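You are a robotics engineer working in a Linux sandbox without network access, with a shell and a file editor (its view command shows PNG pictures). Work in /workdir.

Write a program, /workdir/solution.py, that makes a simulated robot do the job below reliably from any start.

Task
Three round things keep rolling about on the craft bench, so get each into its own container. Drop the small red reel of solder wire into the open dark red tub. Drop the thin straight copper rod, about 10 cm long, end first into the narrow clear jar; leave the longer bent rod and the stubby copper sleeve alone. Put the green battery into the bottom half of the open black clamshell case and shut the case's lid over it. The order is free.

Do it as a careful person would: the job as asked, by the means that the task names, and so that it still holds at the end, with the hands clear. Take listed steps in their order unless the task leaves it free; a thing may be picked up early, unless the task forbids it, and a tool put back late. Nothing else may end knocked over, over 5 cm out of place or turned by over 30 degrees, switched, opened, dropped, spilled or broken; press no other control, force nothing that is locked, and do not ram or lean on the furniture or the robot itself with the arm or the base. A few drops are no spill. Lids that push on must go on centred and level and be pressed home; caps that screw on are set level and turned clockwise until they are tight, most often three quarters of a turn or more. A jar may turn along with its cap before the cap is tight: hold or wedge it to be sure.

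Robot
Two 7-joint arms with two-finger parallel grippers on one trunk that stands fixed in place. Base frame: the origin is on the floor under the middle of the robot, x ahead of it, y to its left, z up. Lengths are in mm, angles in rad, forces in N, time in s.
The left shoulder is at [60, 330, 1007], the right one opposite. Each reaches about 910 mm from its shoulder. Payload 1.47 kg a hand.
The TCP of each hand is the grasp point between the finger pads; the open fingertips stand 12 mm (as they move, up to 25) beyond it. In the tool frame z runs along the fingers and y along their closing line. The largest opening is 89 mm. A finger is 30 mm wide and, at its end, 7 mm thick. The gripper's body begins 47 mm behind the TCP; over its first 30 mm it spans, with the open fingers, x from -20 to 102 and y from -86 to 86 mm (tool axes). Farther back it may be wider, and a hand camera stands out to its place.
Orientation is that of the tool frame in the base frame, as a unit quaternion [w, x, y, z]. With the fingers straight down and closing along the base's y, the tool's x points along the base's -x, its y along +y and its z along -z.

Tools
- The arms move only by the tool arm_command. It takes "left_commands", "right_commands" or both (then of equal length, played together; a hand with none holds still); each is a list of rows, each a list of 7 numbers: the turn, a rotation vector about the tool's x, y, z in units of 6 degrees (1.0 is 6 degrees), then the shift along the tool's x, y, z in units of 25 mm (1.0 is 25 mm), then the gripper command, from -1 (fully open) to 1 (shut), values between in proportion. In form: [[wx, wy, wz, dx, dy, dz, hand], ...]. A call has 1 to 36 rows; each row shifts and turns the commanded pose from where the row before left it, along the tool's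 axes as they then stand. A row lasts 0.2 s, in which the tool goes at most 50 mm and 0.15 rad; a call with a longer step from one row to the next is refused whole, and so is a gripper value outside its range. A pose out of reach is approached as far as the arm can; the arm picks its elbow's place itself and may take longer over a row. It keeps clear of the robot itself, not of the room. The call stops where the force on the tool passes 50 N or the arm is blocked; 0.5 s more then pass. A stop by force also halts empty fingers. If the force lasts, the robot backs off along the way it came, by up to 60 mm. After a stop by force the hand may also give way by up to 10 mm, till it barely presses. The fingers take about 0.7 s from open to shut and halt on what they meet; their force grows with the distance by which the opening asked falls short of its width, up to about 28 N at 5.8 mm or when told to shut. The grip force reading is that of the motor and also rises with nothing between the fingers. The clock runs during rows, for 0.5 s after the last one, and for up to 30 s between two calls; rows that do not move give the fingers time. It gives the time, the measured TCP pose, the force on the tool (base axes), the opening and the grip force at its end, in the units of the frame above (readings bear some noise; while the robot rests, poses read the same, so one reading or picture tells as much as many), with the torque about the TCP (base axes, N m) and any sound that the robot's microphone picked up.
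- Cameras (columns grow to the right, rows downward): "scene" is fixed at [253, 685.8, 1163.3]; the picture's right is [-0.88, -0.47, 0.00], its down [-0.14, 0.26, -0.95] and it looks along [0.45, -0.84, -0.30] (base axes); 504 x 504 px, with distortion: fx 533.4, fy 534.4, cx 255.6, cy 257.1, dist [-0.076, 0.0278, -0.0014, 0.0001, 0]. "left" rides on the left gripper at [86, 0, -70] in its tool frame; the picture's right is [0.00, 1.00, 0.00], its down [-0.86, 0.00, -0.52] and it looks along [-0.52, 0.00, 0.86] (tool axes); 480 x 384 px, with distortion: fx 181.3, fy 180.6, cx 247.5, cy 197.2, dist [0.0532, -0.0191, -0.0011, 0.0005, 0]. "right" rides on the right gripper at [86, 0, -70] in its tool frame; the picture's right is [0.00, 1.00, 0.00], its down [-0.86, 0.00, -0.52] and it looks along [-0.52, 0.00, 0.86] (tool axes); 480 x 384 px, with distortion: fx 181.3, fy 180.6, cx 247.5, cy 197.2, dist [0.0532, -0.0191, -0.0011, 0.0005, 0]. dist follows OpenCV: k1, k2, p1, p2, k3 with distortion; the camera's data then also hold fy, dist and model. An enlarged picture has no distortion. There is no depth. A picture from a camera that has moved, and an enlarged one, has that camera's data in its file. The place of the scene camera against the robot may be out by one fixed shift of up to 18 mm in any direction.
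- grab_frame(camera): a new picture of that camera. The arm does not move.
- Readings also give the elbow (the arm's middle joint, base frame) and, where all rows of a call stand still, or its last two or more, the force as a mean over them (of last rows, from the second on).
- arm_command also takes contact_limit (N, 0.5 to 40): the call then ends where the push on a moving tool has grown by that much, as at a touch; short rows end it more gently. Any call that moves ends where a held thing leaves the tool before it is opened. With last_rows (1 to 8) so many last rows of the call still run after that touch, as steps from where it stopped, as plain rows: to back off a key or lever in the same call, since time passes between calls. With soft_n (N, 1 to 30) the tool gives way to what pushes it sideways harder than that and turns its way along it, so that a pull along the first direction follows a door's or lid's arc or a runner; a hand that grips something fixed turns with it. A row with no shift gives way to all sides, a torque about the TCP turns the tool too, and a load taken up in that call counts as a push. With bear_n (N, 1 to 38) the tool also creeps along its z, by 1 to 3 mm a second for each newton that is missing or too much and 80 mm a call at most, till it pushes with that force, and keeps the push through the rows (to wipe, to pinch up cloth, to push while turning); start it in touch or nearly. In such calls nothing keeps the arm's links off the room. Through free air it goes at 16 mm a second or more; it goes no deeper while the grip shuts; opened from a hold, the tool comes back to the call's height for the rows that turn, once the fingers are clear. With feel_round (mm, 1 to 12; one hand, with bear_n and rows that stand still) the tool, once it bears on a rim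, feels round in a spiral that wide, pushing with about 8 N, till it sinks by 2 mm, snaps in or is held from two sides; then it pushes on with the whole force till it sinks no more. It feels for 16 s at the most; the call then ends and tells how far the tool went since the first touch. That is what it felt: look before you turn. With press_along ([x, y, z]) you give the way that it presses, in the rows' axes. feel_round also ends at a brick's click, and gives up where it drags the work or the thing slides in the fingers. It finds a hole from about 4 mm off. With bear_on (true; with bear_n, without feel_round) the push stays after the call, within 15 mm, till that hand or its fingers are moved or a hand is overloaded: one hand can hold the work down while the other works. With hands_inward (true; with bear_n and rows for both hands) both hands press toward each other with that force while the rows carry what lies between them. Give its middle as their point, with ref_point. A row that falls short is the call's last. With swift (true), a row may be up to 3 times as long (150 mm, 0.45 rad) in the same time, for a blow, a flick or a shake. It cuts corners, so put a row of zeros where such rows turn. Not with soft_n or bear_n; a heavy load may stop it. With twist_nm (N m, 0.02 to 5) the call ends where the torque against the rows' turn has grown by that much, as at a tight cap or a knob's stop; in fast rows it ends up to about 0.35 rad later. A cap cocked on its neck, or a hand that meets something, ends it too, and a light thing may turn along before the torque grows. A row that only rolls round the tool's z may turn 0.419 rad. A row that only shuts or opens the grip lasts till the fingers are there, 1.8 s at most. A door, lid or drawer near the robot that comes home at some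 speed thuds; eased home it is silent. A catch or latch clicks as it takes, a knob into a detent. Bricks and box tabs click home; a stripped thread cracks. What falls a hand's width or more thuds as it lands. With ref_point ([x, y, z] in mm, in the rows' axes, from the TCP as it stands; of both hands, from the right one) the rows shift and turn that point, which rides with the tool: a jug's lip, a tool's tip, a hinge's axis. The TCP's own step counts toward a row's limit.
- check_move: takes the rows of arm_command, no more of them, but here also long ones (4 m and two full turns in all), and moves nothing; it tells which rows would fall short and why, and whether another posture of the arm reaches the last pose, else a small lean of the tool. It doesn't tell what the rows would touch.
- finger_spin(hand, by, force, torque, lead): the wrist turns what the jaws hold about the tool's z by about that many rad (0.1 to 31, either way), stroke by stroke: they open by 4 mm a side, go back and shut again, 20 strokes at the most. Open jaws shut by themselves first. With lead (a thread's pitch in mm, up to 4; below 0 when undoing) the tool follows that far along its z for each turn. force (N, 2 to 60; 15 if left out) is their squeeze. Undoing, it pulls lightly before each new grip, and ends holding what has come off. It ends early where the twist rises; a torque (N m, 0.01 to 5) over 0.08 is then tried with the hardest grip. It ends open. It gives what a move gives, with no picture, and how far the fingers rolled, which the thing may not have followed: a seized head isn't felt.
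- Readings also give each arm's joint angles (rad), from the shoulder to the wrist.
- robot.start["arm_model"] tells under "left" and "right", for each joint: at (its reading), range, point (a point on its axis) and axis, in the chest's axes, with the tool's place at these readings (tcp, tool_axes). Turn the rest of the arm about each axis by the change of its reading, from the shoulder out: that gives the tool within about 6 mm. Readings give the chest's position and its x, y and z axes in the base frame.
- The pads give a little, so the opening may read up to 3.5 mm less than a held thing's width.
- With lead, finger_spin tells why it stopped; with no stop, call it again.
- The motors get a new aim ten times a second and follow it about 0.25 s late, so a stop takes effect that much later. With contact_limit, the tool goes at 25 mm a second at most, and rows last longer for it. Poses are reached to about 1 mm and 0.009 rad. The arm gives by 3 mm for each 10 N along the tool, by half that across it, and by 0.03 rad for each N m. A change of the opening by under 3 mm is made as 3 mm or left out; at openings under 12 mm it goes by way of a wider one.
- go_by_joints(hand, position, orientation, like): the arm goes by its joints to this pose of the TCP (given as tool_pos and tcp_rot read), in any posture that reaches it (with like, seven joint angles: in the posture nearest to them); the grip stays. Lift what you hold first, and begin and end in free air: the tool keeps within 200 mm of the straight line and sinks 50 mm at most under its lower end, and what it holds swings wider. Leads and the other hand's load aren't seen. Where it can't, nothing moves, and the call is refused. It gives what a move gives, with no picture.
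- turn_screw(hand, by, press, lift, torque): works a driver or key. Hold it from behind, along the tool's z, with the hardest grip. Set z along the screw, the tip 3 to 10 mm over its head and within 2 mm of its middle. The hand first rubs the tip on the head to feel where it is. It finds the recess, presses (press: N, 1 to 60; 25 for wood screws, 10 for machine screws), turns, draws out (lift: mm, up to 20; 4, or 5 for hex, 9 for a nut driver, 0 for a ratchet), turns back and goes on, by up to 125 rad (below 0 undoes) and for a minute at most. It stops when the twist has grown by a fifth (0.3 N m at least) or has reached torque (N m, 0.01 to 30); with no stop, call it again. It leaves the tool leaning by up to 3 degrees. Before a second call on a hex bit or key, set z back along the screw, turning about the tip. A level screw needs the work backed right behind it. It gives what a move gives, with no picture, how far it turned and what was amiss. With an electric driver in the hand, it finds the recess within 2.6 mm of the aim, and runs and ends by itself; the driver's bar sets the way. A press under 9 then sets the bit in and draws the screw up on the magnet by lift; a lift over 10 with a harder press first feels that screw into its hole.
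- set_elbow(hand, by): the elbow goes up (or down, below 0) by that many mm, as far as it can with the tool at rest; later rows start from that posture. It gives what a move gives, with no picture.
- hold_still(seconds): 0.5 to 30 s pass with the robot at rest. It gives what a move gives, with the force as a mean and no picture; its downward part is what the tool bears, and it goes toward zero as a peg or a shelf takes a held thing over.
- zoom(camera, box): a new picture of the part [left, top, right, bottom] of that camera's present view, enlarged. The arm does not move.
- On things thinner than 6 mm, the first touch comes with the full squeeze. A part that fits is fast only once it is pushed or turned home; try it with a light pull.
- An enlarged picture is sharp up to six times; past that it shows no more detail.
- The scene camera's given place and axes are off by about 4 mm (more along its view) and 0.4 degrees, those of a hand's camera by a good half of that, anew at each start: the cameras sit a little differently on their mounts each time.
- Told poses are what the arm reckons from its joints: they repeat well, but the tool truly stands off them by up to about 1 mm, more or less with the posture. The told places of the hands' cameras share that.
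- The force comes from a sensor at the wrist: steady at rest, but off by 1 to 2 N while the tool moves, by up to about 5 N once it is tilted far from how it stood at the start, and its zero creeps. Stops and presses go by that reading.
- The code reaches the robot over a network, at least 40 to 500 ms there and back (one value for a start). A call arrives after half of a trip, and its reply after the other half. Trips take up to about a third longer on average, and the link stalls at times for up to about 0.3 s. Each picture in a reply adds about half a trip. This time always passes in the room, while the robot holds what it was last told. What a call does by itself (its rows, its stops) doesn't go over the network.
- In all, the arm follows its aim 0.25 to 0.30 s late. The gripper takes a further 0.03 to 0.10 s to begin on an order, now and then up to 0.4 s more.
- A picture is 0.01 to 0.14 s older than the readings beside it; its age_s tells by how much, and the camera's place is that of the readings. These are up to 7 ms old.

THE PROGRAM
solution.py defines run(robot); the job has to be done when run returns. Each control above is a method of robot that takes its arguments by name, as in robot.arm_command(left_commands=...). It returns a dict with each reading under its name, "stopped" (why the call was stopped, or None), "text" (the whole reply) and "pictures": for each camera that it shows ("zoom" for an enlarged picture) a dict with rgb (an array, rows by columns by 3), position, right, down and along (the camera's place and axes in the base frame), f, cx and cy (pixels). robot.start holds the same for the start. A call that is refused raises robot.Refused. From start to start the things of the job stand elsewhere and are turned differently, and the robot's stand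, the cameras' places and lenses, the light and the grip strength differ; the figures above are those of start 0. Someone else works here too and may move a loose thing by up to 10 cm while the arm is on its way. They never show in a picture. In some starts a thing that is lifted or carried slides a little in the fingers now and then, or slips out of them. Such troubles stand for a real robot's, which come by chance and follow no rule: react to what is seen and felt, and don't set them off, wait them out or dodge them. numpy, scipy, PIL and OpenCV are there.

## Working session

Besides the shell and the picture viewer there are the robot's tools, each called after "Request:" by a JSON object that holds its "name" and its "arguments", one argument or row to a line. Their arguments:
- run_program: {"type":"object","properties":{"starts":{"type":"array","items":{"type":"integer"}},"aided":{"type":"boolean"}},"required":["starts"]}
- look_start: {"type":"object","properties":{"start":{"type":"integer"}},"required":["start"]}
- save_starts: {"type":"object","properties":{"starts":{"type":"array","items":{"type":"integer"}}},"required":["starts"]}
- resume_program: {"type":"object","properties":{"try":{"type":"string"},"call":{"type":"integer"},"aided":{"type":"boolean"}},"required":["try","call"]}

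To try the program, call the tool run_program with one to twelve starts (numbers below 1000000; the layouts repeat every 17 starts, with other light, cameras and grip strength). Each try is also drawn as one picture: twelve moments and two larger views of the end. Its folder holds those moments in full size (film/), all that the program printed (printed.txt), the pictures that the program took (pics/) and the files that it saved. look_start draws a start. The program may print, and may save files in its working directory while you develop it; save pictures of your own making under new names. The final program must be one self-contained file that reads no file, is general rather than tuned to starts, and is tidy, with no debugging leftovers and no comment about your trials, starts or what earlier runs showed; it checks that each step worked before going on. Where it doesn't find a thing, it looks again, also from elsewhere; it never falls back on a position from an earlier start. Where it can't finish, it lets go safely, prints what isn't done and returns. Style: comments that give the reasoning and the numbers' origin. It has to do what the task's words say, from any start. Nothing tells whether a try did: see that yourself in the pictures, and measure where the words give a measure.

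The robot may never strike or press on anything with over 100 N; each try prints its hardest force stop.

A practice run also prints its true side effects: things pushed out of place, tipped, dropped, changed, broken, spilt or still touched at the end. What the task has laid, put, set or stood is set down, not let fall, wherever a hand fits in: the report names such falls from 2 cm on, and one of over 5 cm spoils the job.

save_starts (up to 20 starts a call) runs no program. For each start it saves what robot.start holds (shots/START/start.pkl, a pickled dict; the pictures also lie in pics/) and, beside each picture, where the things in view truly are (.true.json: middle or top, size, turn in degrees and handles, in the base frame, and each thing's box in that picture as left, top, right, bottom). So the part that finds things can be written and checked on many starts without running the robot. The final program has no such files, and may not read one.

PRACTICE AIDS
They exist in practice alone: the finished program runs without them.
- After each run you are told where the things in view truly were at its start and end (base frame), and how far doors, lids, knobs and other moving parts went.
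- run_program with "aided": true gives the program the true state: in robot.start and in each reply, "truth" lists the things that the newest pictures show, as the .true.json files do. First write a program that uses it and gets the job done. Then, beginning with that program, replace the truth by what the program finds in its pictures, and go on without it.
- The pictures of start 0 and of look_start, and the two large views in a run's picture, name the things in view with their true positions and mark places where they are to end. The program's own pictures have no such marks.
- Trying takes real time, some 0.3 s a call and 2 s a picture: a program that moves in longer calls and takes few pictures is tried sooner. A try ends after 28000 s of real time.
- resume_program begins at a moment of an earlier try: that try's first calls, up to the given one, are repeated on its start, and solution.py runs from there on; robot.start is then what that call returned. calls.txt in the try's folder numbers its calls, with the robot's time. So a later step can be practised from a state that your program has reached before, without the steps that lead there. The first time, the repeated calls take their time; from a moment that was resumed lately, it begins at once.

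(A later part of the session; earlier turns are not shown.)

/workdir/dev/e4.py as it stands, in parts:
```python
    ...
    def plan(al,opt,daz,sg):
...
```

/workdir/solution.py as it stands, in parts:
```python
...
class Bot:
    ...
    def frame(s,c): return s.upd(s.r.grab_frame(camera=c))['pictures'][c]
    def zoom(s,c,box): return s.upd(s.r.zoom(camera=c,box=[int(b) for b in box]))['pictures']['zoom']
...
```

View /workdir/pics/m.png

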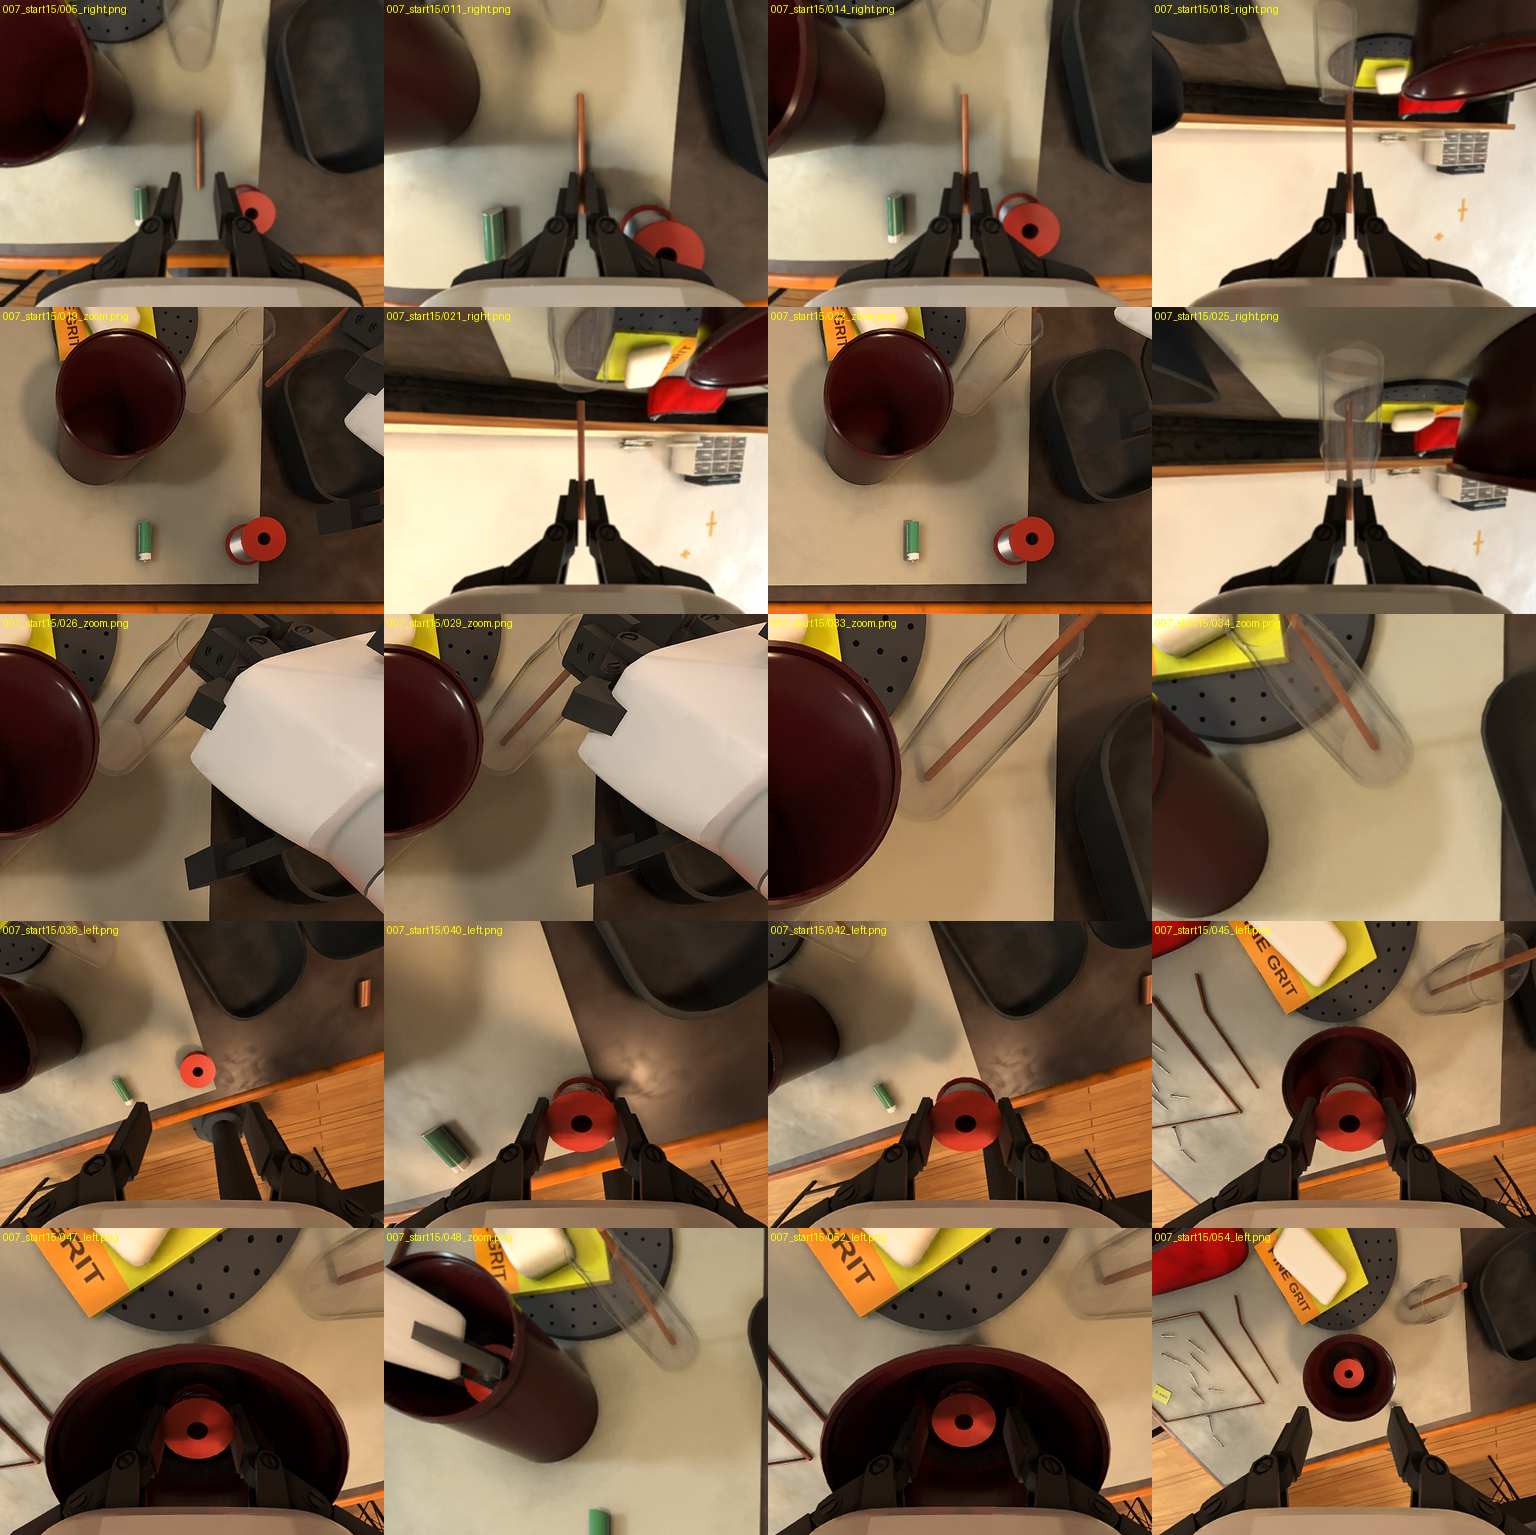

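```bash
cd /workdir/dev; cat > p1_geometry.py <<'EOF'
"""Put the solder reel into the tub, the straight copper rod into the jar and the battery into
the clamshell case, and shut the case.

Everything is found in enlarged pictures of the two hand cameras and looked at again just before
the hand gets there. Grasps and release poses are chosen from a set of candidates by reach and
clearance, and confirmed with check_move. Lengths are in mm, angles in rad, all in the base frame.
"""
from dataclasses import dataclass
from itertools import product

import cv2
import numpy as np
from scipy import ndimage
from scipy.spatial.transform import Rotation

DEG = np.pi / 180
UP = np.array([0.0, 0.0, 1.0])

# Sizes of the things: the models against which the pictures are matched.
REEL_RADIUS, REEL_HEIGHT = 27.0, 28.0
BATTERY_LENGTH, BATTERY_RADIUS = 50.0, 7.0
ROD_LENGTH, ROD_RADIUS = 100.0, 3.0
TUB_RADIUS, TUB_FOOT_RADIUS, TUB_HEIGHT = 66.0, 54.0, 85.0
JAR_RADIUS, JAR_MOUTH_RADIUS, JAR_HEIGHT = 25.0, 21.0, 92.0
CASE_LENGTH, CASE_WIDTH, CASE_HEIGHT = 184.0, 108.0, 33.0
LID_DEPTH, LID_OPEN = 34.0, 95 * DEG
FLOOR = 4.0  # thickness of the containers' bottoms

# From robot.start["arm_model"]: the wrist joint lies 247 mm behind the TCP and 76 mm off the
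# tool's axis, and can be at most 649 mm from the shoulder.
WRIST_BACK, WRIST_OFF, ARM_LENGTH = 247.0, 76.0, 649.0
FULL_OPENING = 89.0


# ---------------------------------------------------------------------------------------------
# Geometry. A pose is [x, y, z, lean_x, lean_y, heading]: the tool leans from straight down
# toward the level vector (lean_x, lean_y) by that vector's length, and heading is the bearing of
# its camera side. Heading is not wrapped, so blending two poses never winds the wrist the wrong
# way round.
# ---------------------------------------------------------------------------------------------

def level(bearing):
    return np.array([np.cos(bearing), np.sin(bearing), 0.0])


def bearing_of(vector):
    return float(np.arctan2(vector[1], vector[0]))


def wrap(angle, period=2 * np.pi):
    return (angle + period / 2) % period - period / 2


def unit(vector):
    return vector / max(np.linalg.norm(vector), 1e-9)


def swing(lean_x, lean_y):
    return Rotation.from_rotvec([lean_y, -lean_x, 0.0]).as_matrix()


def axes_of(pose):
    """The tool's x, y and z axes as the columns of a matrix."""
    c, s = np.cos(pose[5]), np.sin(pose[5])
    return swing(pose[3], pose[4]) @ np.array([[c, s, 0.0], [s, -c, 0.0], [0.0, 0.0, -1.0]])


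def pose_from(position, axes, near_heading):
    z = axes[:, 2]
    lean = np.arccos(np.clip(-z[2], -1, 1)) * unit(z[:2])
    heading = bearing_of(swing(*lean).T @ axes[:, 0])
    return np.array([*position, *lean, near_heading + wrap(heading - near_heading)])


def pose_with(tool_point, place, lean, heading):
    """The pose of this lean and heading that brings a point of the tool frame to a place."""
    pose = np.array([0.0, 0.0, 0.0, lean[0], lean[1], heading])
    pose[:3] = place - axes_of(pose) @ tool_point
    return pose


def shifted(pose, shift):
    return pose + np.array([*shift, 0.0, 0.0, 0.0])


def to_base(pose, tool_points):
    return pose[:3] + np.asarray(tool_points) @ axes_of(pose).T


def to_tool(pose, points):
    return (np.asarray(points) - pose[:3]) @ axes_of(pose)


def between(start, goal, step, turn):
    """Poses from start (left out) to goal, at most `step` mm and `turn` rad apart."""
    change = goal - start
    angle = np.linalg.norm(change[3:5]) + abs(change[5])
    count = int(max(1, np.ceil(np.linalg.norm(change[:3]) / step), np.ceil(angle / turn)))
    return [start + change * k / count for k in range(1, count + 1)]


def fingertip(opening):
    """How far the fingertips stand beyond the TCP: the fingers swing on 55 mm links, which
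    gives the stated 12 mm when open and 25 mm when nearly shut."""
    return np.sqrt(55.0 ** 2 - (opening / 2 - 9) ** 2) - 30


def hand_balls(opening):
    """The hand as balls [x, y, z, radius] in the tool frame, traced from side views of it."""
    tip = fingertip(opening)
    balls = [(-45, 0, -100, 22), (92, 0, -82, 22), (58, 0, -110, 12),  # back box, camera, bracket
             (0, 0, -185, 45), (0, 0, -245, 60)]  # wrist
    for y in (-26, 0, 26):  # body
        balls += [(5, y, -70, 26), (3, y, -100, 30), (0, 0.6 * y, -135, 36)]
    for side in (-1, 1):
        balls += [(x, side * (opening / 2 + 4), tip - 5, 5) for x in (-10, 0, 10)]
        balls += [(x, side * (opening / 2 + 7), tip - back, 8) for x in (-8, 8) for back in (17, 31)]
        joint = np.array([0, side * (opening / 2 + 11), tip - 46, 12])
        knuckle = np.array([0, side * (44 + 0.4 * opening), -44 - 0.3 * opening, 9])
        balls += [joint, (joint + knuckle) / 2, knuckle]
    return np.array(balls, float)


def box_distance(offsets, half_sizes, rounding=0.0):
    excess = np.abs(offsets) - (np.array(half_sizes) - rounding)
    outside = np.linalg.norm(np.maximum(excess, 0), axis=-1)
    return outside + np.minimum(excess.max(axis=-1), 0) - rounding


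@dataclass
class Thing:
    """A thing on the bench. `foot` is the point of the bench under its middle. `bearing` is that
    of a lying cylinder's axis, or of the case's long side with the hinge to its right."""
    name: str
    foot: np.ndarray
    bearing: float = 0.0
    lying: bool = False
    lid: float = LID_OPEN

    @property
    def size(self):
        """Radius and length of the cylinder that holds a round thing."""
        return {"reel": (REEL_RADIUS, REEL_HEIGHT), "battery": (BATTERY_RADIUS, BATTERY_LENGTH),
                "rod": (ROD_RADIUS, ROD_LENGTH), "tub": (TUB_RADIUS, TUB_HEIGHT),
                "jar": (JAR_RADIUS, JAR_HEIGHT)}[self.name]

    @property
    def axis(self):
        return level(self.bearing) if self.lying else UP

    @property
    def middle(self):
        if self.name == "case":
            return self.foot + UP * CASE_HEIGHT
        radius, length = self.size
        return self.foot + UP * (radius if self.lying else length / 2)

    def lid_frame(self, angle):
        """The middle of the case's hinge, and as rows the directions along the hinge, across the
        lid and out of the lid's back."""
        front = level(self.bearing + np.pi / 2)
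        hinge = self.foot - front * CASE_WIDTH / 2 + UP * CASE_HEIGHT
        c, s = np.cos(angle), np.sin(angle)
        return hinge, np.array([level(self.bearing), c * front + s * UP, c * UP - s * front])

    def lid_distance(self, points):
        hinge, axes = self.lid_frame(self.lid)
        offsets = (points - hinge) @ axes.T - [0, CASE_WIDTH / 2, LID_DEPTH / 2]
        return box_distance(offsets, (CASE_LENGTH / 2, CASE_WIDTH / 2 + 4, LID_DEPTH / 2), 6)

    def distance(self, points, hollow=False):
        """Distance of points from the thing; with `hollow` the inside of a container is free."""
        offsets = points - self.foot
        if self.name == "case":
            flat = offsets @ np.array([level(self.bearing), level(self.bearing + np.pi / 2)]).T
            across = box_distance(flat, (CASE_LENGTH / 2, CASE_WIDTH / 2), 35)
            along = offsets[..., 2] - CASE_HEIGHT
        else:
            radius, length = self.size
            offsets = points - self.middle
            along = offsets @ self.axis
            across = np.linalg.norm(offsets - along[..., None] * self.axis, axis=-1) - radius
            along = np.abs(along) - length / 2
        if hollow:
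            across = np.abs(across + 4) - 4  # a wall of 8 mm, which allows for its taper
        body = box_distance(np.stack([across + 1e3, along + 1e3], axis=-1), (1e3, 1e3))
        return np.minimum(body, self.lid_distance(points)) if self.name == "case" else body


@dataclass
class Load:
    """A held thing: its middle and its axis in the tool frame. The rod's axis points to its free
    end."""
    name: str
    middle: np.ndarray
    axis: np.ndarray
    width: float  # of the jaws that hold it

    def balls(self):
        if self.name == "reel":
            return np.array([[*self.middle, REEL_RADIUS]])
        radius, length = Thing(self.name, UP).size
        return np.array([[*(self.middle + self.axis * s), radius]
                         for s in np.linspace(radius - length / 2, length / 2 - radius, 7)])


# ---------------------------------------------------------------------------------------------
# The arms
# ---------------------------------------------------------------------------------------------

class Setback(Exception):
    """A step did not work out; the job that it belongs to starts over."""


class Hand:
    def __init__(self, robot, name):
        self.robot, self.name = robot, name
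        self.side = 1 if name == "left" else -1
        self.shoulder = np.add(robot.start["chest position"],
                               robot.start["arm_model"][name]["point"][0])
        self.opening = FULL_OPENING  # as last asked for
        self.load = None
        self.pose = np.zeros(6)
        self.read(robot.start)

    def read(self, reply):
        w, x, y, z = reply[self.name + "_tcp_rot"]
        axes = Rotation.from_quat([x, y, z, w]).as_matrix()
        self.pose = pose_from(reply[self.name + "_tool_pos"], axes, self.pose[5])
        self.width = reply[self.name + "_gripper_width"]
        self.elbow = np.array(reply[self.name + "_elbow"])

    def bearing_to(self, place):
        return bearing_of(place[:3] - self.shoulder)

    def spare_reach(self, pose):
        z = axes_of(pose)[:, 2]
        span = pose[:3] - WRIST_BACK * z - self.shoulder
        along = span @ z
        return ARM_LENGTH - np.hypot(along, np.linalg.norm(span - along * z) - WRIST_OFF)

    def balls(self, opening=None):
        """The hand and what it holds."""
        if self.load:
            return np.vstack([hand_balls(self.load.width), self.load.balls()])
        return hand_balls(self.opening if opening is None else opening)

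    def rows(self, poses):
        """One row of arm_command for each pose, from where the hand stands."""
        rows, last = [], self.pose
        for pose in poses:
            turn = Rotation.from_matrix(axes_of(last).T @ axes_of(pose)).as_rotvec() / (6 * DEG)
            shift = to_tool(last, pose[:3]) / 25
            rows.append([*map(float, turn), *map(float, shift), 1 - 2 * self.opening / FULL_OPENING])
            last = pose
        return rows

    def command(self, rows, **options):
        reply = self.robot.arm_command(**{self.name + "_commands": rows}, **options)
        self.read(reply)
        return reply["stopped"]

    def can_follow(self, path):
        poses = [pose for start, goal in zip([self.pose] + path, path)
                 for pose in between(start, goal, 150, 0.8)]
        if len(poses) > 36:  # check_move takes no more rows than that
            poses = [poses[k] for k in np.linspace(0, len(poses) - 1, 36).round().astype(int)]
        try:
            reply = self.robot.check_move(**{self.name + "_commands": self.rows(poses)})
        except self.robot.Refused:
            return False
        return "fall short" not in reply["text"]

    def follow(self, path, speed=200.0, **options):
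        """Go through the poses at about `speed` mm/s; returns why it was stopped, if it was."""
        poses = [pose for start, goal in zip([self.pose] + path, path)
                 for pose in between(start, goal, speed * 0.2, 0.13)]  # a row lasts 0.2 s
        for first in range(0, len(poses), 36):
            stopped = self.command(self.rows(poses[first:first + 36]), **options)
            if stopped:
                return stopped
        return None

    def move(self, path, speed=200.0):
        """A move through free air, which has to arrive with its load."""
        stopped = self.follow(path, speed)
        self.check_load()
        if stopped:
            raise Setback(f"the {self.name} hand was stopped: {stopped}")
        if np.linalg.norm(self.pose[:3] - path[-1][:3]) > 6:
            raise Setback(f"the {self.name} hand fell short")

    def feel(self, goal, speed=20.0, force=3.0):
        """Creep to the goal, but no farther than a touch; tells whether there was one. The force
        reading wanders by up to 2 N in motion, hence 3 N."""
        touched = self.follow([goal], speed, contact_limit=force) is not None
        self.check_load()
        return touched

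    def set_jaws(self, opening):
        self.opening = opening
        self.command(self.rows([self.pose] * 3))

    def check_load(self):
        """Jaws that were told to shut close up once their load is gone."""
        if self.load and self.width < 0.6 * self.load.width:
            name, self.load = self.load.name, None
            raise Setback(f"the {name} slipped out of the fingers")

    def go_by_joints(self, pose):
        """Go to a pose high in free air, and there into the plain elbow-up posture with the wrist
        in the middle of its ranges."""
        x, y, z, w = map(float, Rotation.from_matrix(axes_of(pose)).as_quat())
        outward = -self.side * self.bearing_to(pose)
        reply = self.robot.go_by_joints(hand=self.name, position=[*map(float, pose[:3])],
                                        orientation=[w, x, y, z],
                                        like=[outward, -0.3, 0.0, 2.3, 0.0, 0.6, outward])
        self.pose = pose
        self.read(reply)
EOF
cat > p3_work.py <<'EOF'


# ---------------------------------------------------------------------------------------------
# Planning
# ---------------------------------------------------------------------------------------------

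CONTAINER = {"reel": "tub", "battery": "case", "rod": "jar"}
JAW_SLACK = 24.0  # the open jaws leave 12 mm a side, several times the cameras' error
HOVER = 70.0  # the last look before a grasp is taken from this far above it
CLUTTER = 40.0  # the tools that lie about on the bench are all lower than this
ROD_GRIP = 13.0  # the pads bite this far from the rod's end, so that most of it hangs free
LID_PUSH_RADIUS = 82.0  # from the hinge: on the flat of the lid's back, with good leverage


class Planner:
    """Knows where the things are, and works out grasps, release poses and routes among them."""

    def __init__(self):
        self.bench = None  # height of the bench top
        self.things = {}

    def clearance(self, poses, balls, skip=(), hollow=None):
        """For each pose, the least gap between the balls and the things."""
        centres = np.array([to_base(pose, balls[:, :3]) for pose in poses])
        return self.gaps(centres, balls[:, 3], skip, hollow)

    def gaps(self, centres, radii, skip=(), hollow=None):
        gaps = np.full(centres.shape[:-1], 200.0)
        for name, thing in self.things.items():
            if name not in skip:
                gaps = np.minimum(gaps, thing.distance(centres, name == hollow) - radii)
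        return gaps.min(axis=-1)

    def route(self, start, goal, balls, skip=(), margin=18.0):
        """Straight from start to goal as seen from above, and only as high as needed to clear
        everything: what slips out of a low hand does not fall far."""
        poses = np.array([start] + between(start, goal, 30, 0.26))
        centres = np.array([to_base(pose, balls[:, :3]) for pose in poses])
        lifts = np.arange(0.0, 260.0, 8.0)
        raised = centres[:, None] + lifts[:, None, None] * UP
        free = self.gaps(raised, balls[:, 3], skip) >= margin
        free &= (raised[..., 2] - balls[:, 3]).min(axis=-1) >= self.bench + CLUTTER
        blocked_from_above = np.logical_or.accumulate(~free[:, ::-1], axis=1)
        heights = poses[:, 2] + 8.0 * blocked_from_above.sum(axis=1)
        poses[:, 2] = np.maximum(poses[:, 2], ndimage.maximum_filter1d(heights * (heights > poses[:, 2]), 3))
        return list(poses) + [goal]

    def cost(self, hand, pose, balls, skip=(), hollow=None):
        """How unwelcome a working pose is for lack of reach or room; infinite if it won't do."""
        spare = min(hand.spare_reach(pose), hand.spare_reach(shifted(pose, UP * HOVER)))
        if spare < 4 or abs(pose[5] - hand.bearing_to(pose)) > 190 * DEG:
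            return np.inf
        gap = self.clearance([pose], balls, skip, hollow)[0]
        body = balls[balls[:, 2] < -40]
        gap = min(gap, (to_base(pose, body[:, :3])[:, 2] - body[:, 3]).min() - self.bench - 10)
        if gap < 1:
            return np.inf
        return 0.5 * max(0, 30 - spare) + 0.15 * max(0, 16 - gap) ** 2

    def grasp_pose(self, thing, style):
        """The grasp with the open fingers' lowest corner on the bench, and the load it yields.
        A style is (turn of the heading from the thing's bearing, lean toward the heading,
        lean sideways, end of the rod that is taken)."""
        turn, lean, roll, end = style
        heading = thing.bearing + turn
        if thing.name == "reel":
            width = REEL_HEIGHT if thing.lying else 2 * REEL_RADIUS
        else:
            width = 2 * thing.size[0]
        forward = level(heading)
        axes = (Rotation.from_rotvec(forward * roll).as_matrix()
                @ axes_of([0, 0, 0, *(lean * forward[:2]), heading]))
        pose = pose_from(np.zeros(3), axes, heading)
        # A leaning finger reaches lowest with one corner, and a thin thing is pinched there.
        bite = np.array([-np.clip(lean / (20 * DEG), -1, 1) * {"rod": 12, "battery": 7, "reel": 0}[thing.name],
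                         0, fingertip(width) - min(thing.middle[2] - thing.foot[2], 14)])
        pose[:3] = thing.middle + end * (ROD_LENGTH / 2 - ROD_GRIP) * thing.axis - axes @ bite
        pose[2] += thing.foot[2] - lowest_fingertip(pose, width + JAW_SLACK)
        held = shifted(pose, UP * self.grip_lift(thing, pose, width))
        axis = thing.axis @ axes * (-end or 1)
        return pose, Load(thing.name, to_tool(held, thing.middle), axis, width)

    @staticmethod
    def grip_lift(thing, pose, width):
        """How far the hand rises from touching the bench before it shuts: the fingertips advance
        as they close, and the reel is taken 5 mm up so that it reaches deeper into the tub."""
        advance = lowest_fingertip(pose, width + JAW_SLACK) - lowest_fingertip(pose, width)
        return advance + {"rod": 0.3, "battery": 1.0, "reel": 5.0}[thing.name]

    def grasp_styles(self, hand, thing):
        """(cost, style): little lean gives the fuller bite, and the camera should face outward,
        where it sees the work and the wrist is far from its stops."""
        outward = wrap(hand.bearing_to(thing.foot) - thing.bearing)
        if thing.name == "reel" and not thing.lying:
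            turns = outward + np.arange(-90, 91, 30) * DEG
        else:
            first = np.pi / 2 if thing.name == "reel" else 0.0
            turns = [outward + wrap(first + half - outward) for half in (0, np.pi)]
        leans = (-20, -10, 0, 10, 17, 24, 31, 38, 45)
        rolls = (-20, -10, 0, 10, 20) if thing.name == "battery" else (0,)
        for turn, lean, roll in product(turns, leans, rolls):
            cost = 0.4 * abs(lean) + 0.5 * abs(roll) + 0.1 * abs(turn - outward) / DEG
            # The rod's free end lies on the camera's side, where it stays in view.
            end = -np.sign(np.cos(turn)) if thing.name == "rod" else 0
            yield cost, (turn, lean * DEG, roll * DEG, end)

    def releases(self, hand, load):
        """(cost, pose) of the ways to bring the load down into its container, best first."""
        container = self.things[CONTAINER[load.name]]
        options = {"reel": self.reel_releases, "battery": self.battery_releases,
                   "rod": self.rod_releases}[load.name](hand, load, container)
        return sorted((option for option in options if option[0] < np.inf), key=lambda o: o[0])

    def reel_releases(self, hand, load, tub):
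        # The finger links meet the rim when the TCP is about 37 mm below it.
        level_lean = np.arctan2(load.axis[0], -load.axis[2]) if abs(load.axis[2]) > 0.7 else 0.0
        for turn, lean in product((-60, -30, 0, 30, 60), (0, 10, 17, 24, 31)):
            heading = hand.bearing_to(tub.foot) + turn * DEG
            pose = pose_with(np.array([0, 0, -20.0]), tub.foot, lean * DEG * level(heading), heading)
            pose[2] = tub.foot[2] + TUB_HEIGHT - 37
            cost = self.cost(hand, pose, hand_balls(load.width), skip=("tub", "reel"))
            yield cost + 0.1 * abs(turn) + 0.2 * lean + 0.5 * abs(lean - level_lean / DEG), pose

    def battery_releases(self, hand, load, case):
        # The battery goes down level, in the half of the case that is away from the lid.
        balls = np.vstack([hand_balls(load.width + 12), load.balls()])
        lean = np.arctan2(-load.axis[2], load.axis[0])
        lean = wrap(lean, np.pi)
        along, front = level(case.bearing), level(case.bearing + np.pi / 2)
        outward = hand.bearing_to(case.foot)
        for turn, roll, ahead, aside in product(range(-60, 61, 20), (-12, 0, 12), (-35, 0, 35), (0, 12)):
            heading = outward + turn * DEG
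            axes = (Rotation.from_rotvec(level(heading) * roll * DEG).as_matrix()
                    @ axes_of([0, 0, 0, *(lean * level(heading)[:2]), heading]))
            place = case.foot + ahead * along + aside * front + UP * (FLOOR + BATTERY_RADIUS)
            pose = pose_from(place - axes @ load.middle, axes, heading)
            cost = self.cost(hand, pose, balls, skip=("battery",), hollow="case")
            yield cost + 0.05 * abs(turn) + 0.3 * abs(roll) + 0.05 * abs(ahead), pose

    def rod_releases(self, hand, load, jar):
        # The rod hangs straight down when the tool leans by the angle between rod and fingers,
        # with the camera underneath. The fingers end 3 mm above the jar's rim.
        lean = np.arctan2(load.axis[0], load.axis[2])
        free_end = load.middle + load.axis * ROD_LENGTH / 2
        for turn, roll, slant in product(range(-60, 61, 15), (-np.pi, np.pi), (0, 8)):
            toward = hand.bearing_to(jar.foot) + turn * DEG
            pose = pose_with(load.middle, jar.foot, (lean - slant * DEG) * level(toward), toward + roll)
            pose[2] += jar.foot[2] + JAR_HEIGHT + 2 - lowest_fingertip(pose, load.width)
            cost = self.cost(hand, pose, hand_balls(load.width + 16), skip=("jar", "rod"))
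            winding = abs(pose[5] - hand.bearing_to(pose)) / DEG
            yield cost + 0.1 * abs(turn) + slant + 0.3 * max(0, winding - 165), pose

    def transfers(self, hands, thing):
        """(cost, hand, grasp style, release pose) for taking a thing to its container."""
        options = []
        for hand in hands:
            known = {}
            for cost, style in self.grasp_styles(hand, thing):
                pose, load = self.grasp_pose(thing, style)
                cost += self.cost(hand, pose, hand_balls(load.width + JAW_SLACK), skip=(thing.name,))
                if cost < np.inf:
                    if style[1] not in known:  # the lean decides how the thing sits in the hand
                        known[style[1]] = self.releases(hand, load)[:2]
                    options += [(cost + extra, hand, style, release) for extra, release in known[style[1]]]
        return sorted(options, key=lambda option: option[0])

    def lid_pushes(self, hands):
        """(cost, hand, poses): the shut fingers' tip goes round the hinge, from behind the open
        lid to 10 mm above where its back lies when shut."""
        case = self.things["case"]
        first = case.lid + np.arcsin((LID_DEPTH + 22) / LID_PUSH_RADIUS)
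        last = np.arcsin((LID_DEPTH + 10) / LID_PUSH_RADIUS)
        options = []
        for hand, turn, lean, ahead in product(hands, range(-60, 61, 20), (10, 20, 30, 40), (-35, 0, 35)):
            heading = hand.bearing_to(case.foot) + turn * DEG
            arc = []
            for angle in np.linspace(first, last, 12):
                hinge, axes = case.lid_frame(angle)
                place = hinge + ahead * axes[0] + LID_PUSH_RADIUS * axes[1]
                corner = np.array([-15, 0, fingertip(0)])
                arc.append(pose_with(corner, place, lean * DEG * level(heading), heading))
            cost = (self.cost(hand, arc[0], hand_balls(0))
                    + max(self.cost(hand, pose, hand_balls(0), skip=("case",)) for pose in (arc[5], arc[-1])))
            crosswise = abs(wrap(heading - case.bearing, np.pi)) / DEG
            if cost < np.inf:
                options.append((cost + 0.2 * lean + 0.1 * crosswise + 0.1 * abs(ahead), hand, arc))
        return sorted(options, key=lambda option: option[0])


def lowest_fingertip(pose, opening):
    """Height of the fingers' lowest corner; a finger is 30 mm wide and ends 7 mm thick."""
    corners = [(x, y * (opening / 2 + 7), fingertip(opening)) for x in (-15, 15) for y in (-1, 1)]
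    return to_base(pose, corners)[:, 2].min()
EOF
cat > p4_aided.py <<'EOF'

import pickle
class Spy:
    """logs every call with the truth"""
    def __init__(s,robot):
        s.r=robot; s.start=robot.start; s.Refused=robot.Refused; s.truth={}; s.n=0; s.log=[]; s.last=robot.start; s.tag=''; s.note(robot.start,'start',{})
    def note(s,r,name,kw):
        if 'left_tool_pos' in r: s.last=r
        for t in r.get('truth',[]):
            o=s.truth.get(t['name']); s.truth[t['name']]=t
            if o and 'centre' in t and np.linalg.norm(np.subtract(o['centre'],t['centre']))>3 and s.last['left_gripper_width']*s.last['right_gripper_width']>=0:
                print('   MOVED',t['name'],o['centre'],'->',t['centre'],'yaw',t.get('yaw'),'tilt',t.get('tilt'),'call',s.n,name,'t',s.last['time'],'L',s.last['left_tool_pos'],'R',s.last['right_tool_pos'])
        if r.get('stopped') and 'as much as was asked' not in r['stopped']: print('   STOPPED',s.n,r['stopped'])
        if r.get('heard'): print('   HEARD',s.n,r['heard'])
        if r.get('pictures'): s.log.append(dict(n=s.n,tag=s.tag,kw=kw,pictures=r['pictures'],truth=dict(s.truth),state={k:v for k,v in s.last.items() if k not in('pictures','truth','text','arm_model')}))
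    def __getattr__(s,name):
        def call(**kw):
            s.n+=1; r=getattr(s.r,name)(**kw); s.note(r,name,kw); return r
        return call
NAMES={'reel':'solder wire reel','tub':'dark red tub','battery':'rechargeable battery','rod':'short copper rod','jar':'clear parts jar','case':'shell case'}
CAM=np.array([[0,1,0],[-.8562,0,-.5167],[-.5167,0,.8562]])
class Job:
    def __init__(s,robot):
        s.robot=robot; s.hands=[Hand(robot,'left'),Hand(robot,'right')]; s.plan=Planner(); s.plan.bench=725.
    def look(s,hand,P,radius,tag):
        v=CAM@(to_tool(hand.pose,P)-[86,0,-70]); u=np.array([247,197])+181*v[:2]/v[2]
        h=np.clip(181*radius/v[2]*np.linalg.norm(v)/v[2],32,192); half=np.array([1.25*h,h]); u=np.clip(u,half,[480,384]-half)
        s.robot.tag=(tag,hand.name); s.robot.zoom(camera=hand.name,box=[int(x) for x in (*(u-half),*(u+half))])
    def truth(s,name):
        t=s.robot.truth[NAMES[name]]; c=t.get('centre',t.get('top'))
        lying=name in('rod','battery') or (name=='reel' and t['foot_top_z'][1]-t['foot_top_z'][0]>45)
        th=Thing(name,np.array([c[0],c[1],723. if name=='case' else 725.]),wrap(t['yaw']*DEG+np.pi),lying)
        if name=='case': th.lid=s.robot.truth['clamshell case lid']['now']*DEG
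        s.plan.things[name]=th; return th
    def station(s,hand,y):
        return np.array([500,hand.side*y,s.plan.bench+280,40*DEG,0,0])
    def goto(s,hand,y):
        goal=s.station(hand,y)
        if np.linalg.norm(goal[:3]-hand.pose[:3])>10: hand.move(s.plan.route(hand.pose,goal,hand.balls()),240)
    def survey(s):
        for h in s.hands:
            if h.pose[1]*h.side<200: s.goto(h,200)
        for h in s.hands: s.goto(h,200)
        for h in s.hands:
            for box in ([10,30,250,222],[230,30,470,222]):
                s.robot.tag=('survey',h.name); s.robot.zoom(camera=h.name,box=box)
    def other(s,h): return s.hands[1-s.hands.index(h)]
    def transfer(s,name):
        P=s.plan; thing=s.truth(name); box=s.truth(CONTAINER[name])
        for cost,hand,style,release in P.transfers(s.hands,thing)[:12]:
            grasp,load=P.grasp_pose(thing,style); hover=shifted(grasp,UP*HOVER)
            s.goto(s.other(hand),430)
            balls=np.vstack([hand_balls(load.width),load.balls()])
            over=shifted(release,UP*{'reel':85,'battery':50,'rod':95}[name])
            path=P.route(hand.pose,hover,hand_balls(load.width+JAW_SLACK))
            if hand.can_follow(path+[grasp]+P.route(grasp,over,balls,(name,))+[release]): break
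            print('  no',hand.name,np.round(style,2))
        else: raise Setback('no way')
        print(name,hand.name,'cost',round(cost,1),np.round(np.array(style[:3])/DEG),'release',np.round(release[:3]),np.round(release[3:]/DEG))
        hand.opening=load.width+JAW_SLACK; hand.move(path)
        s.look(hand,thing.middle,80,'hover_'+name); new=s.truth(name)
        if np.linalg.norm(new.foot-thing.foot)>10: raise Setback('moved')
        hand.move([shifted(grasp,UP*(thing.size[0]*2 if thing.lying else 28)+UP*8)])
        t=hand.feel(shifted(grasp,-8*UP)); print('  touch',t,round(lowest_fingertip(hand.pose,hand.opening),1))
        hand.move([shifted(hand.pose,UP*P.grip_lift(thing,hand.pose,load.width))]); hand.set_jaws(0)
        print('  width',hand.width); s.look(hand,thing.middle,80,'gripped_'+name)
        load.middle=to_tool(hand.pose,thing.middle); hand.load=load; hand.check_load(); del P.things[name]
        def inhand(tag):
            s.look(hand,to_base(hand.pose,load.middle),60,tag+'_'+name); t=s.robot.truth[NAMES[name]]
            print('  inhand',tag,np.round(to_tool(hand.pose,t['centre'])-load.middle,1),'yaw',t['yaw'],'tilt',t['tilt'],'h',t['foot_top_z'][1]-t['foot_top_z'][0],'w',hand.width)
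        hand.move([shifted(hand.pose,UP*45)],100); inhand('lifted')
        s.look(hand,box.middle,130,'lifted_'+box.name); s.truth(box.name)
        for cost,release in P.releases(hand,load)[:8]:
            over=shifted(release,UP*{'reel':85,'battery':50,'rod':95}[name]); path=P.route(hand.pose,over,hand.balls(),margin=14)
            if hand.can_follow(path+[release]): break
        else: raise Setback('no release')
        hand.move(path,100); inhand('over'); s.look(hand,box.middle,110,'over_'+box.name); 
        new=s.truth(box.name)
        if np.linalg.norm(new.foot-box.foot)>5: print('CONTAINER MOVED'); release=shifted(release,new.foot-box.foot); hand.move([shifted(release,UP*100)],100)
        t=hand.feel(shifted(release,-UP*{'reel':15,'battery':6,'rod':0}[name]),25); print('  down',t,round(hand.pose[2]-release[2],1)); inhand('down')
        if t and name!='battery': hand.move([shifted(hand.pose,UP*3)])
        hand.load=None; hand.set_jaws(load.width+{'reel':8,'battery':12,'rod':14}[name])
        hand.move([shifted(hand.pose,UP*{'reel':110,'battery':110,'rod':40}[name])]); s.look(hand,box.middle,80,'after_'+box.name)
    def lid(s):
        P=s.plan; case=s.truth('case')
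        for cost,hand,arc in P.lid_pushes(s.hands)[:8]:
            s.goto(s.other(hand),430)
            path=P.route(hand.pose,shifted(arc[0],UP*80),hand_balls(0))
            if hand.can_follow(path+arc): break
        else: raise Setback('no lid')
        print('lid',hand.name,round(cost,1),np.round(arc[0][3:]/DEG))
        hand.opening=0; hand.move(path); s.look(hand,case.middle,130,'behind_case')
        hand.move([arc[0]]); t=hand.follow(arc,25,contact_limit=8); print('  arc',t)
        t=hand.feel(shifted(hand.pose,-18*UP),6,5); print('  shut',t,lowest_fingertip(hand.pose,0)-723)
        hand.move([shifted(hand.pose,UP*100)]); s.look(hand,case.middle,130,'shut_case'); s.truth('case')
def run(robot):
    robot=Spy(robot); j=Job(robot)
    try:
        for h in j.hands: h.go_by_joints(j.station(h,200))
        j.survey()
        for n in NAMES: j.truth(n)
        for n in ('jar','case','tub'):
            for h in j.hands: j.look(h,j.plan.things[n].middle,{'jar':70,'case':130,'tub':100}[n],'close_'+n)
        for step in ('reel','battery','lid','rod'):
            for attempt in range(4):
                try:
                    j.lid() if step=='lid' else j.transfer(step)
                    break
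                except Setback as e:
                    print('SETBACK',step,e)
                    for h in j.hands:
                        if h.pose[2]<900: h.follow([shifted(h.pose,UP*80)]); robot.tag=('setback',h.name); robot.grab_frame(camera=h.name)
                    j.survey()
                    for n in NAMES:
                        if n in j.plan.things or n==step: j.truth(n)
        j.survey()
    finally:
        pickle.dump(robot.log,open('log.pkl','wb'))
EOF
cat p1_geometry.py p3_work.py p4_aided.py > ../solution.py; cd ..; python3 - <<'EOF'
import pickle,time,numpy as np,json
import solution as S
class R: pass
for i in [0,9,16,15,13]:
    r=R(); r.start=pickle.load(open(f'shots/{i}/start.pkl','rb')); r.Refused=Exception
    r.start['truth']=json.load(open(f'shots/{i}/pics/000_left.true.json'))['things']+json.load(open(f'shots/{i}/pics/000_right.true.json'))['things']+json.load(open(f'shots/{i}/pics/000_scene.true.json'))['things']
    j=S.Job(S.Spy(r))
    for n in S.NAMES: j.truth(n)
    for n in ['reel','battery','rod']:
        t=time.time(); o=j.plan.transfers(j.hands,j.plan.things[n]); 
        print(i,n,len(o),round(time.time()-t,2),[(round(c),h.name,np.round(np.array(s[:3])/S.DEG),np.round(p[3:]/S.DEG)) for c,h,s,p in o[:2]])
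        del j.plan.things[n]
        if n=='battery':
            o=j.plan.lid_pushes(j.hands); print('lid',[(round(c),h.name,np.round(p[0][3:]/S.DEG)) for c,h,p in o[:2]]); j.plan.things['case'].lid=0
EOF
```

```text
0 reel 120 0.22 [(9, 'left', array([-34.,  10.,   0.]), array([ 10.,  -3., -15.])), (9, 'left', array([-64.,  10.,   0.]), array([ 10.,  -3., -15.]))]
0 battery 58 0.35 [(20, 'right', array([ 0., 10.,  0.]), array([  9., -13.,  75.])), (20, 'right', array([ 0.,  0., 20.]), array([12., -3., 76.]))]
lid [(41, 'right', array([  7.,  -7., -44.])), (44, 'right', array([22., 33., 56.]))]
0 rod 24 0.12 [(11, 'left', array([ 0., 17.,  0.]), array([  72.,  -10., -188.])), (11, 'right', array([ 0., 17.,  0.]), array([ 72.,  13., 190.]))]
9 reel 60 0.09 [(17, 'left', array([-35.,  24.,   0.]), array([ 23.,  -7., -17.])), (17, 'left', array([-65.,  24.,   0.]), array([ 23.,  -7., -17.]))]
9 battery 35 0.41 [(22, 'right', array([ 0.,  0., 20.]), array([11., -4., 71.])), (23, 'right', array([ 0.,  0., 10.]), array([11., -4., 71.]))]
lid []
9 rod 24 0.09 [(11, 'right', array([ 0., 17.,  0.]), array([ 73.,   7., 186.])), (11, 'left', array([ 0., 17.,  0.]), array([  72.,  -12., -189.]))]
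16 reel 120 0.13 [(10, 'left', array([-25.,  10.,   0.]), array([10., -1., -6.])), (11, 'left', array([-55.,  10.,   0.]), array([10., -1., -6.]))]
16 battery 16 0.28 [(43, 'right', array([180., -20., -20.]), array([23.,  5., 44.])), (44, 'left', array([-180.,  -20.,    0.]), array([22., -6., 16.]))]
lid [(48, 'right', array([19., 35., 62.])), (49, 'right', array([19., 35., 62.]))]
16 rod 16 0.08 [(10, 'left', array([ 0., 17.,  0.]), array([  73.,    0., -180.])), (12, 'left', array([ 0., 17.,  0.]), array([  70.,   19., -165.]))]
15 reel 98 0.13 [(13, 'left', array([-32.,  17.,   0.]), array([ 17.,  -4., -14.])), (13, 'left', array([-62.,  17.,   0.]), array([ 17.,  -4., -14.]))]
15 battery 25 0.33 [(23, 'right', array([ 0.,  0., 20.]), array([12., -3., 75.])), (23, 'right', array([ 0.,  0., 20.]), array([10., -7., 55.]))]
lid []
15 rod 24 0.09 [(11, 'left', array([ 0., 17.,  0.]), array([  73.,   -8., -186.])), (11, 'right', array([ 0., 17.,  0.]), array([ 72.,  11., 189.]))]
13 reel 126 0.15 [(3, 'left', array([-57.,   0.,   0.]), array([ 0., -0., -7.])), (3, 'left', array([-27.,   0.,   0.]), array([ 0., -0., -7.]))]
13 battery 59 0.35 [(26, 'right', array([ 0.,  0., 20.]), array([11., -5., 63.])), (27, 'right', array([ 0., 10., 10.]), array([ 11., -11.,  82.]))]
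lid [(45, 'right', array([18., 36., 63.])), (49, 'right', array([18., 36., 63.]))]
13 rod 24 0.1 [(10, 'left', array([ 0., 17.,  0.]), array([  73.,   -1., -181.])), (12, 'left', array([ 0., 17.,  0.]), array([  71.,   18., -166.]))]
```

```bash
cd /workdir/dev; python3 - <<'EOF'
s=open('p3_work.py').read()
a=s.index("    def lid_pushes"); b=s.index("def lowest_fingertip")
s=s[:a]+'''    def lid_pushes(self, hands):
        """(cost, hand, poses): the shut fingers' tip comes up to the open lid from behind and
        goes round the hinge with it, to 8 mm above where its back lies when shut."""
        case = self.things["case"]
        stages = [(case.lid, 35)] + [(angle, 8) for angle in np.linspace(case.lid, 0, 11)]
        corner = np.array([-15, 0, fingertip(0)])
        options = []
        for hand, turn, lean, ahead in product(hands, range(-60, 61, 20), (10, 20, 30, 40), (-35, 0, 35)):
            heading = hand.bearing_to(case.foot) + turn * DEG
            arc = []
            for angle, gap in stages:
                hinge, axes = case.lid_frame(angle)
                place = hinge + np.array([ahead, LID_PUSH_RADIUS, LID_DEPTH + gap]) @ axes
                arc.append(pose_with(corner, place, lean * DEG * level(heading), heading))
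            cost = (self.cost(hand, arc[0], hand_balls(0))
                    + max(self.cost(hand, pose, hand_balls(0), skip=("case",)) for pose in (arc[5], arc[-1])))
            crosswise = abs(wrap(heading - case.bearing, np.pi)) / DEG
            if cost < np.inf:
                options.append((cost + 0.2 * lean + 0.2 * crosswise + 0.1 * abs(ahead), hand, arc))
        return sorted(options, key=lambda option: option[0])


'''+s[b:]
s=s.replace("LID_PUSH_RADIUS = 82.0","LID_PUSH_RADIUS = 78.0")
open('p3_work.py','w').write(s)
EOF
cat p1_geometry.py p3_work.py p4_aided.py > ../solution.py; cd ..; cat > dev/plantest.py <<'EOF'
import pickle,time,numpy as np,json,sys
sys.path.insert(0,'/workdir')
import solution as S
class R: pass
for i in [0,9,16,15,13]:
    r=R(); r.start=pickle.load(open(f'shots/{i}/start.pkl','rb')); r.Refused=Exception
    r.start['truth']=json.load(open(f'shots/{i}/pics/000_left.true.json'))['things']+json.load(open(f'shots/{i}/pics/000_right.true.json'))['things']+json.load(open(f'shots/{i}/pics/000_scene.true.json'))['things']
    j=S.Job(S.Spy(r)); P=j.plan
    for n in S.NAMES: j.truth(n)
    del P.things['reel']
    th=P.things['battery']
    if i in(0,16):
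      for h in j.hands:
        for c,st in P.grasp_styles(h,th):
            if st[1]>=0 and abs(st[0])<1 and st[2]==0:
                p,l=P.grasp_pose(th,st); rel=P.releases(h,l)
                print(i,h.name,np.round(np.array(st[:3])/S.DEG),'reach',round(h.spare_reach(p)),'gap',round(P.clearance([p],S.hand_balls(38),('battery',))[0]),[(round(c),np.round(q[:3]),np.round(q[3:]/S.DEG)) for c,q in rel[:1]])
    del P.things['battery']
    o=j.plan.lid_pushes(j.hands); print('lid',[(round(c),h.name,np.round(p[0][3:]/S.DEG)) for c,h,p in o[:2]])
EOF
python3 dev/plantest.py
```

```text
0 left [0. 0. 0.] reach 125 gap 0 []
0 left [ 0. 10.  0.] reach 162 gap 19 []
0 left [ 0. 17.  0.] reach 186 gap 31 []
0 left [ 0. 24.  0.] reach 208 gap 43 []
0 left [ 0. 31.  0.] reach 227 gap 45 []
0 left [ 0. 38.  0.] reach 242 gap 46 []
0 left [ 0. 45.  0.] reach 253 gap 47 []
0 right [0. 0. 0.] reach 33 gap 0 [(7, array([ 742., -135.,  753.]), array([12., -3., 76.]))]
0 right [ 0. 10.  0.] reach 65 gap 19 [(11, array([ 744., -128.,  753.]), array([  9., -13.,  75.]))]
0 right [ 0. 17.  0.] reach 86 gap 31 [(27, array([ 712., -133.,  752.]), array([  7., -19.,  74.]))]
0 right [ 0. 24.  0.] reach 105 gap 43 []
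0 right [ 0. 31.  0.] reach 122 gap 45 []
0 right [ 0. 38.  0.] reach 136 gap 46 []
0 right [ 0. 45.  0.] reach 146 gap 47 []
lid [(6, 'right', array([19.,  5., 16.])), (7, 'right', array([10.,  3., 16.]))]
lid [(10, 'right', array([26., 15., 31.])), (10, 'right', array([20.,  4., 11.]))]
16 left [0. 0. 0.] reach 109 gap 0 []
16 left [ 0. 10.  0.] reach 149 gap 19 []
16 left [ 0. 17.  0.] reach 174 gap 31 []
16 left [ 0. 24.  0.] reach 197 gap 43 []
16 left [ 0. 31.  0.] reach 218 gap 45 []
16 left [ 0. 38.  0.] reach 234 gap 46 []
16 left [ 0. 45.  0.] reach 244 gap 47 []
16 right [0. 0. 0.] reach -69 gap 0 [(22, array([759., -46., 753.]), array([12., -2., 82.]))]
16 right [ 0. 10.  0.] reach -38 gap 19 []
16 right [ 0. 17.  0.] reach -19 gap 31 []
16 right [ 0. 24.  0.] reach 0 gap 43 []
16 right [ 0. 31.  0.] reach 16 gap 45 []
16 right [ 0. 38.  0.] reach 30 gap 46 []
16 right [ 0. 45.  0.] reach 41 gap 47 []
lid [(10, 'right', array([28., 11., 22.])), (13, 'right', array([30., 27., 42.]))]
lid [(10, 'right', array([19.,  5., 15.])), (10, 'right', array([25., 17., 35.]))]
lid [(6, 'right', array([18.,  8., 23.])), (9, 'right', array([20.,  1.,  3.]))]
```

```bash
cd /workdir/dev; python3 - <<'EOF'
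s=open('p3_work.py').read()
s=s.replace("""        lean = np.arctan2(-load.axis[2], load.axis[0])
        lean = wrap(lean, np.pi)
""","""        lean = wrap(np.arctan2(load.axis[2], load.axis[0]), np.pi)
""")
open('p3_work.py','w').write(s)
EOF
cat p1_geometry.py p3_work.py p4_aided.py > ../solution.py; cd ..; python3 dev/plantest.py
```

```text
0 left [0. 0. 0.] reach 125 gap 0 []
0 left [ 0. 10.  0.] reach 162 gap 19 []
0 left [ 0. 17.  0.] reach 186 gap 31 []
0 left [ 0. 24.  0.] reach 208 gap 43 [(19, array([ 715., -142.,  756.]), array([ 14., -23., -32.]))]
0 left [ 0. 31.  0.] reach 227 gap 45 [(2, array([ 710., -145.,  757.]), array([ 26., -17., -34.]))]
0 left [ 0. 38.  0.] reach 242 gap 46 [(3, array([ 741., -133.,  757.]), array([ 31., -21., -34.]))]
0 left [ 0. 45.  0.] reach 253 gap 47 [(4, array([ 737., -135.,  756.]), array([ 43., -18., -39.]))]
0 right [0. 0. 0.] reach 33 gap 0 [(7, array([ 742., -135.,  753.]), array([12., -3., 76.]))]
0 right [ 0. 10.  0.] reach 65 gap 19 [(7, array([ 743., -133.,  755.]), array([15.,  2., 57.]))]
0 right [ 0. 17.  0.] reach 86 gap 31 [(10, array([ 742., -133.,  756.]), array([19.,  8., 58.]))]
0 right [ 0. 24.  0.] reach 105 gap 43 [(10, array([ 745., -136.,  757.]), array([ 22., -10., -24.]))]
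0 right [ 0. 31.  0.] reach 122 gap 45 [(2, array([ 743., -135.,  757.]), array([ 28., -13., -24.]))]
0 right [ 0. 38.  0.] reach 136 gap 46 [(3, array([ 740., -136.,  757.]), array([38., -3., -4.]))]
0 right [ 0. 45.  0.] reach 146 gap 47 [(6, array([ 737., -137.,  756.]), array([ 45., -10., -29.]))]
lid [(6, 'right', array([19.,  5., 16.])), (7, 'right', array([10.,  3., 16.]))]
lid [(10, 'right', array([26., 15., 31.])), (10, 'right', array([20.,  4., 11.]))]
16 left [0. 0. 0.] reach 109 gap 0 []
16 left [ 0. 10.  0.] reach 149 gap 19 []
16 left [ 0. 17.  0.] reach 174 gap 31 [(26, array([764., -42., 756.]), array([ 16., -13.,  -5.]))]
16 left [ 0. 24.  0.] reach 197 gap 43 [(15, array([758., -35., 757.]), array([ 17., -17., -46.]))]
16 left [ 0. 31.  0.] reach 218 gap 45 [(2, array([760., -45., 757.]), array([ 28., -14., -26.]))]
16 left [ 0. 38.  0.] reach 234 gap 46 [(2, array([792., -32., 757.]), array([ 26., -28., -46.]))]
16 left [ 0. 45.  0.] reach 244 gap 47 [(4, array([787., -37., 756.]), array([ 45., -12., -31.]))]
16 right [0. 0. 0.] reach -69 gap 0 [(22, array([759., -46., 753.]), array([12., -2., 82.]))]
16 right [ 0. 10.  0.] reach -38 gap 19 [(8, array([759., -44., 755.]), array([15.,  3., 63.]))]
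16 right [ 0. 17.  0.] reach -19 gap 31 [(13, array([760., -43., 756.]), array([21.,  3., 44.]))]
16 right [ 0. 24.  0.] reach 0 gap 43 [(5, array([762., -47., 757.]), array([ 23.,  -8., -18.]))]
16 right [ 0. 31.  0.] reach 16 gap 45 [(4, array([760., -46., 757.]), array([ 29., -10., -18.]))]
16 right [ 0. 38.  0.] reach 30 gap 46 [(5, array([791., -34., 757.]), array([ 36., -12., -18.]))]
16 right [ 0. 45.  0.] reach 41 gap 47 [(6, array([787., -38., 756.]), array([ 46.,  -5., -23.]))]
lid [(10, 'right', array([28., 11., 22.])), (13, 'right', array([30., 27., 42.]))]
lid [(10, 'right', array([19.,  5., 15.])), (10, 'right', array([25., 17., 35.]))]
lid [(6, 'right', array([18.,  8., 23.])), (9, 'right', array([20.,  1.,  3.]))]
```

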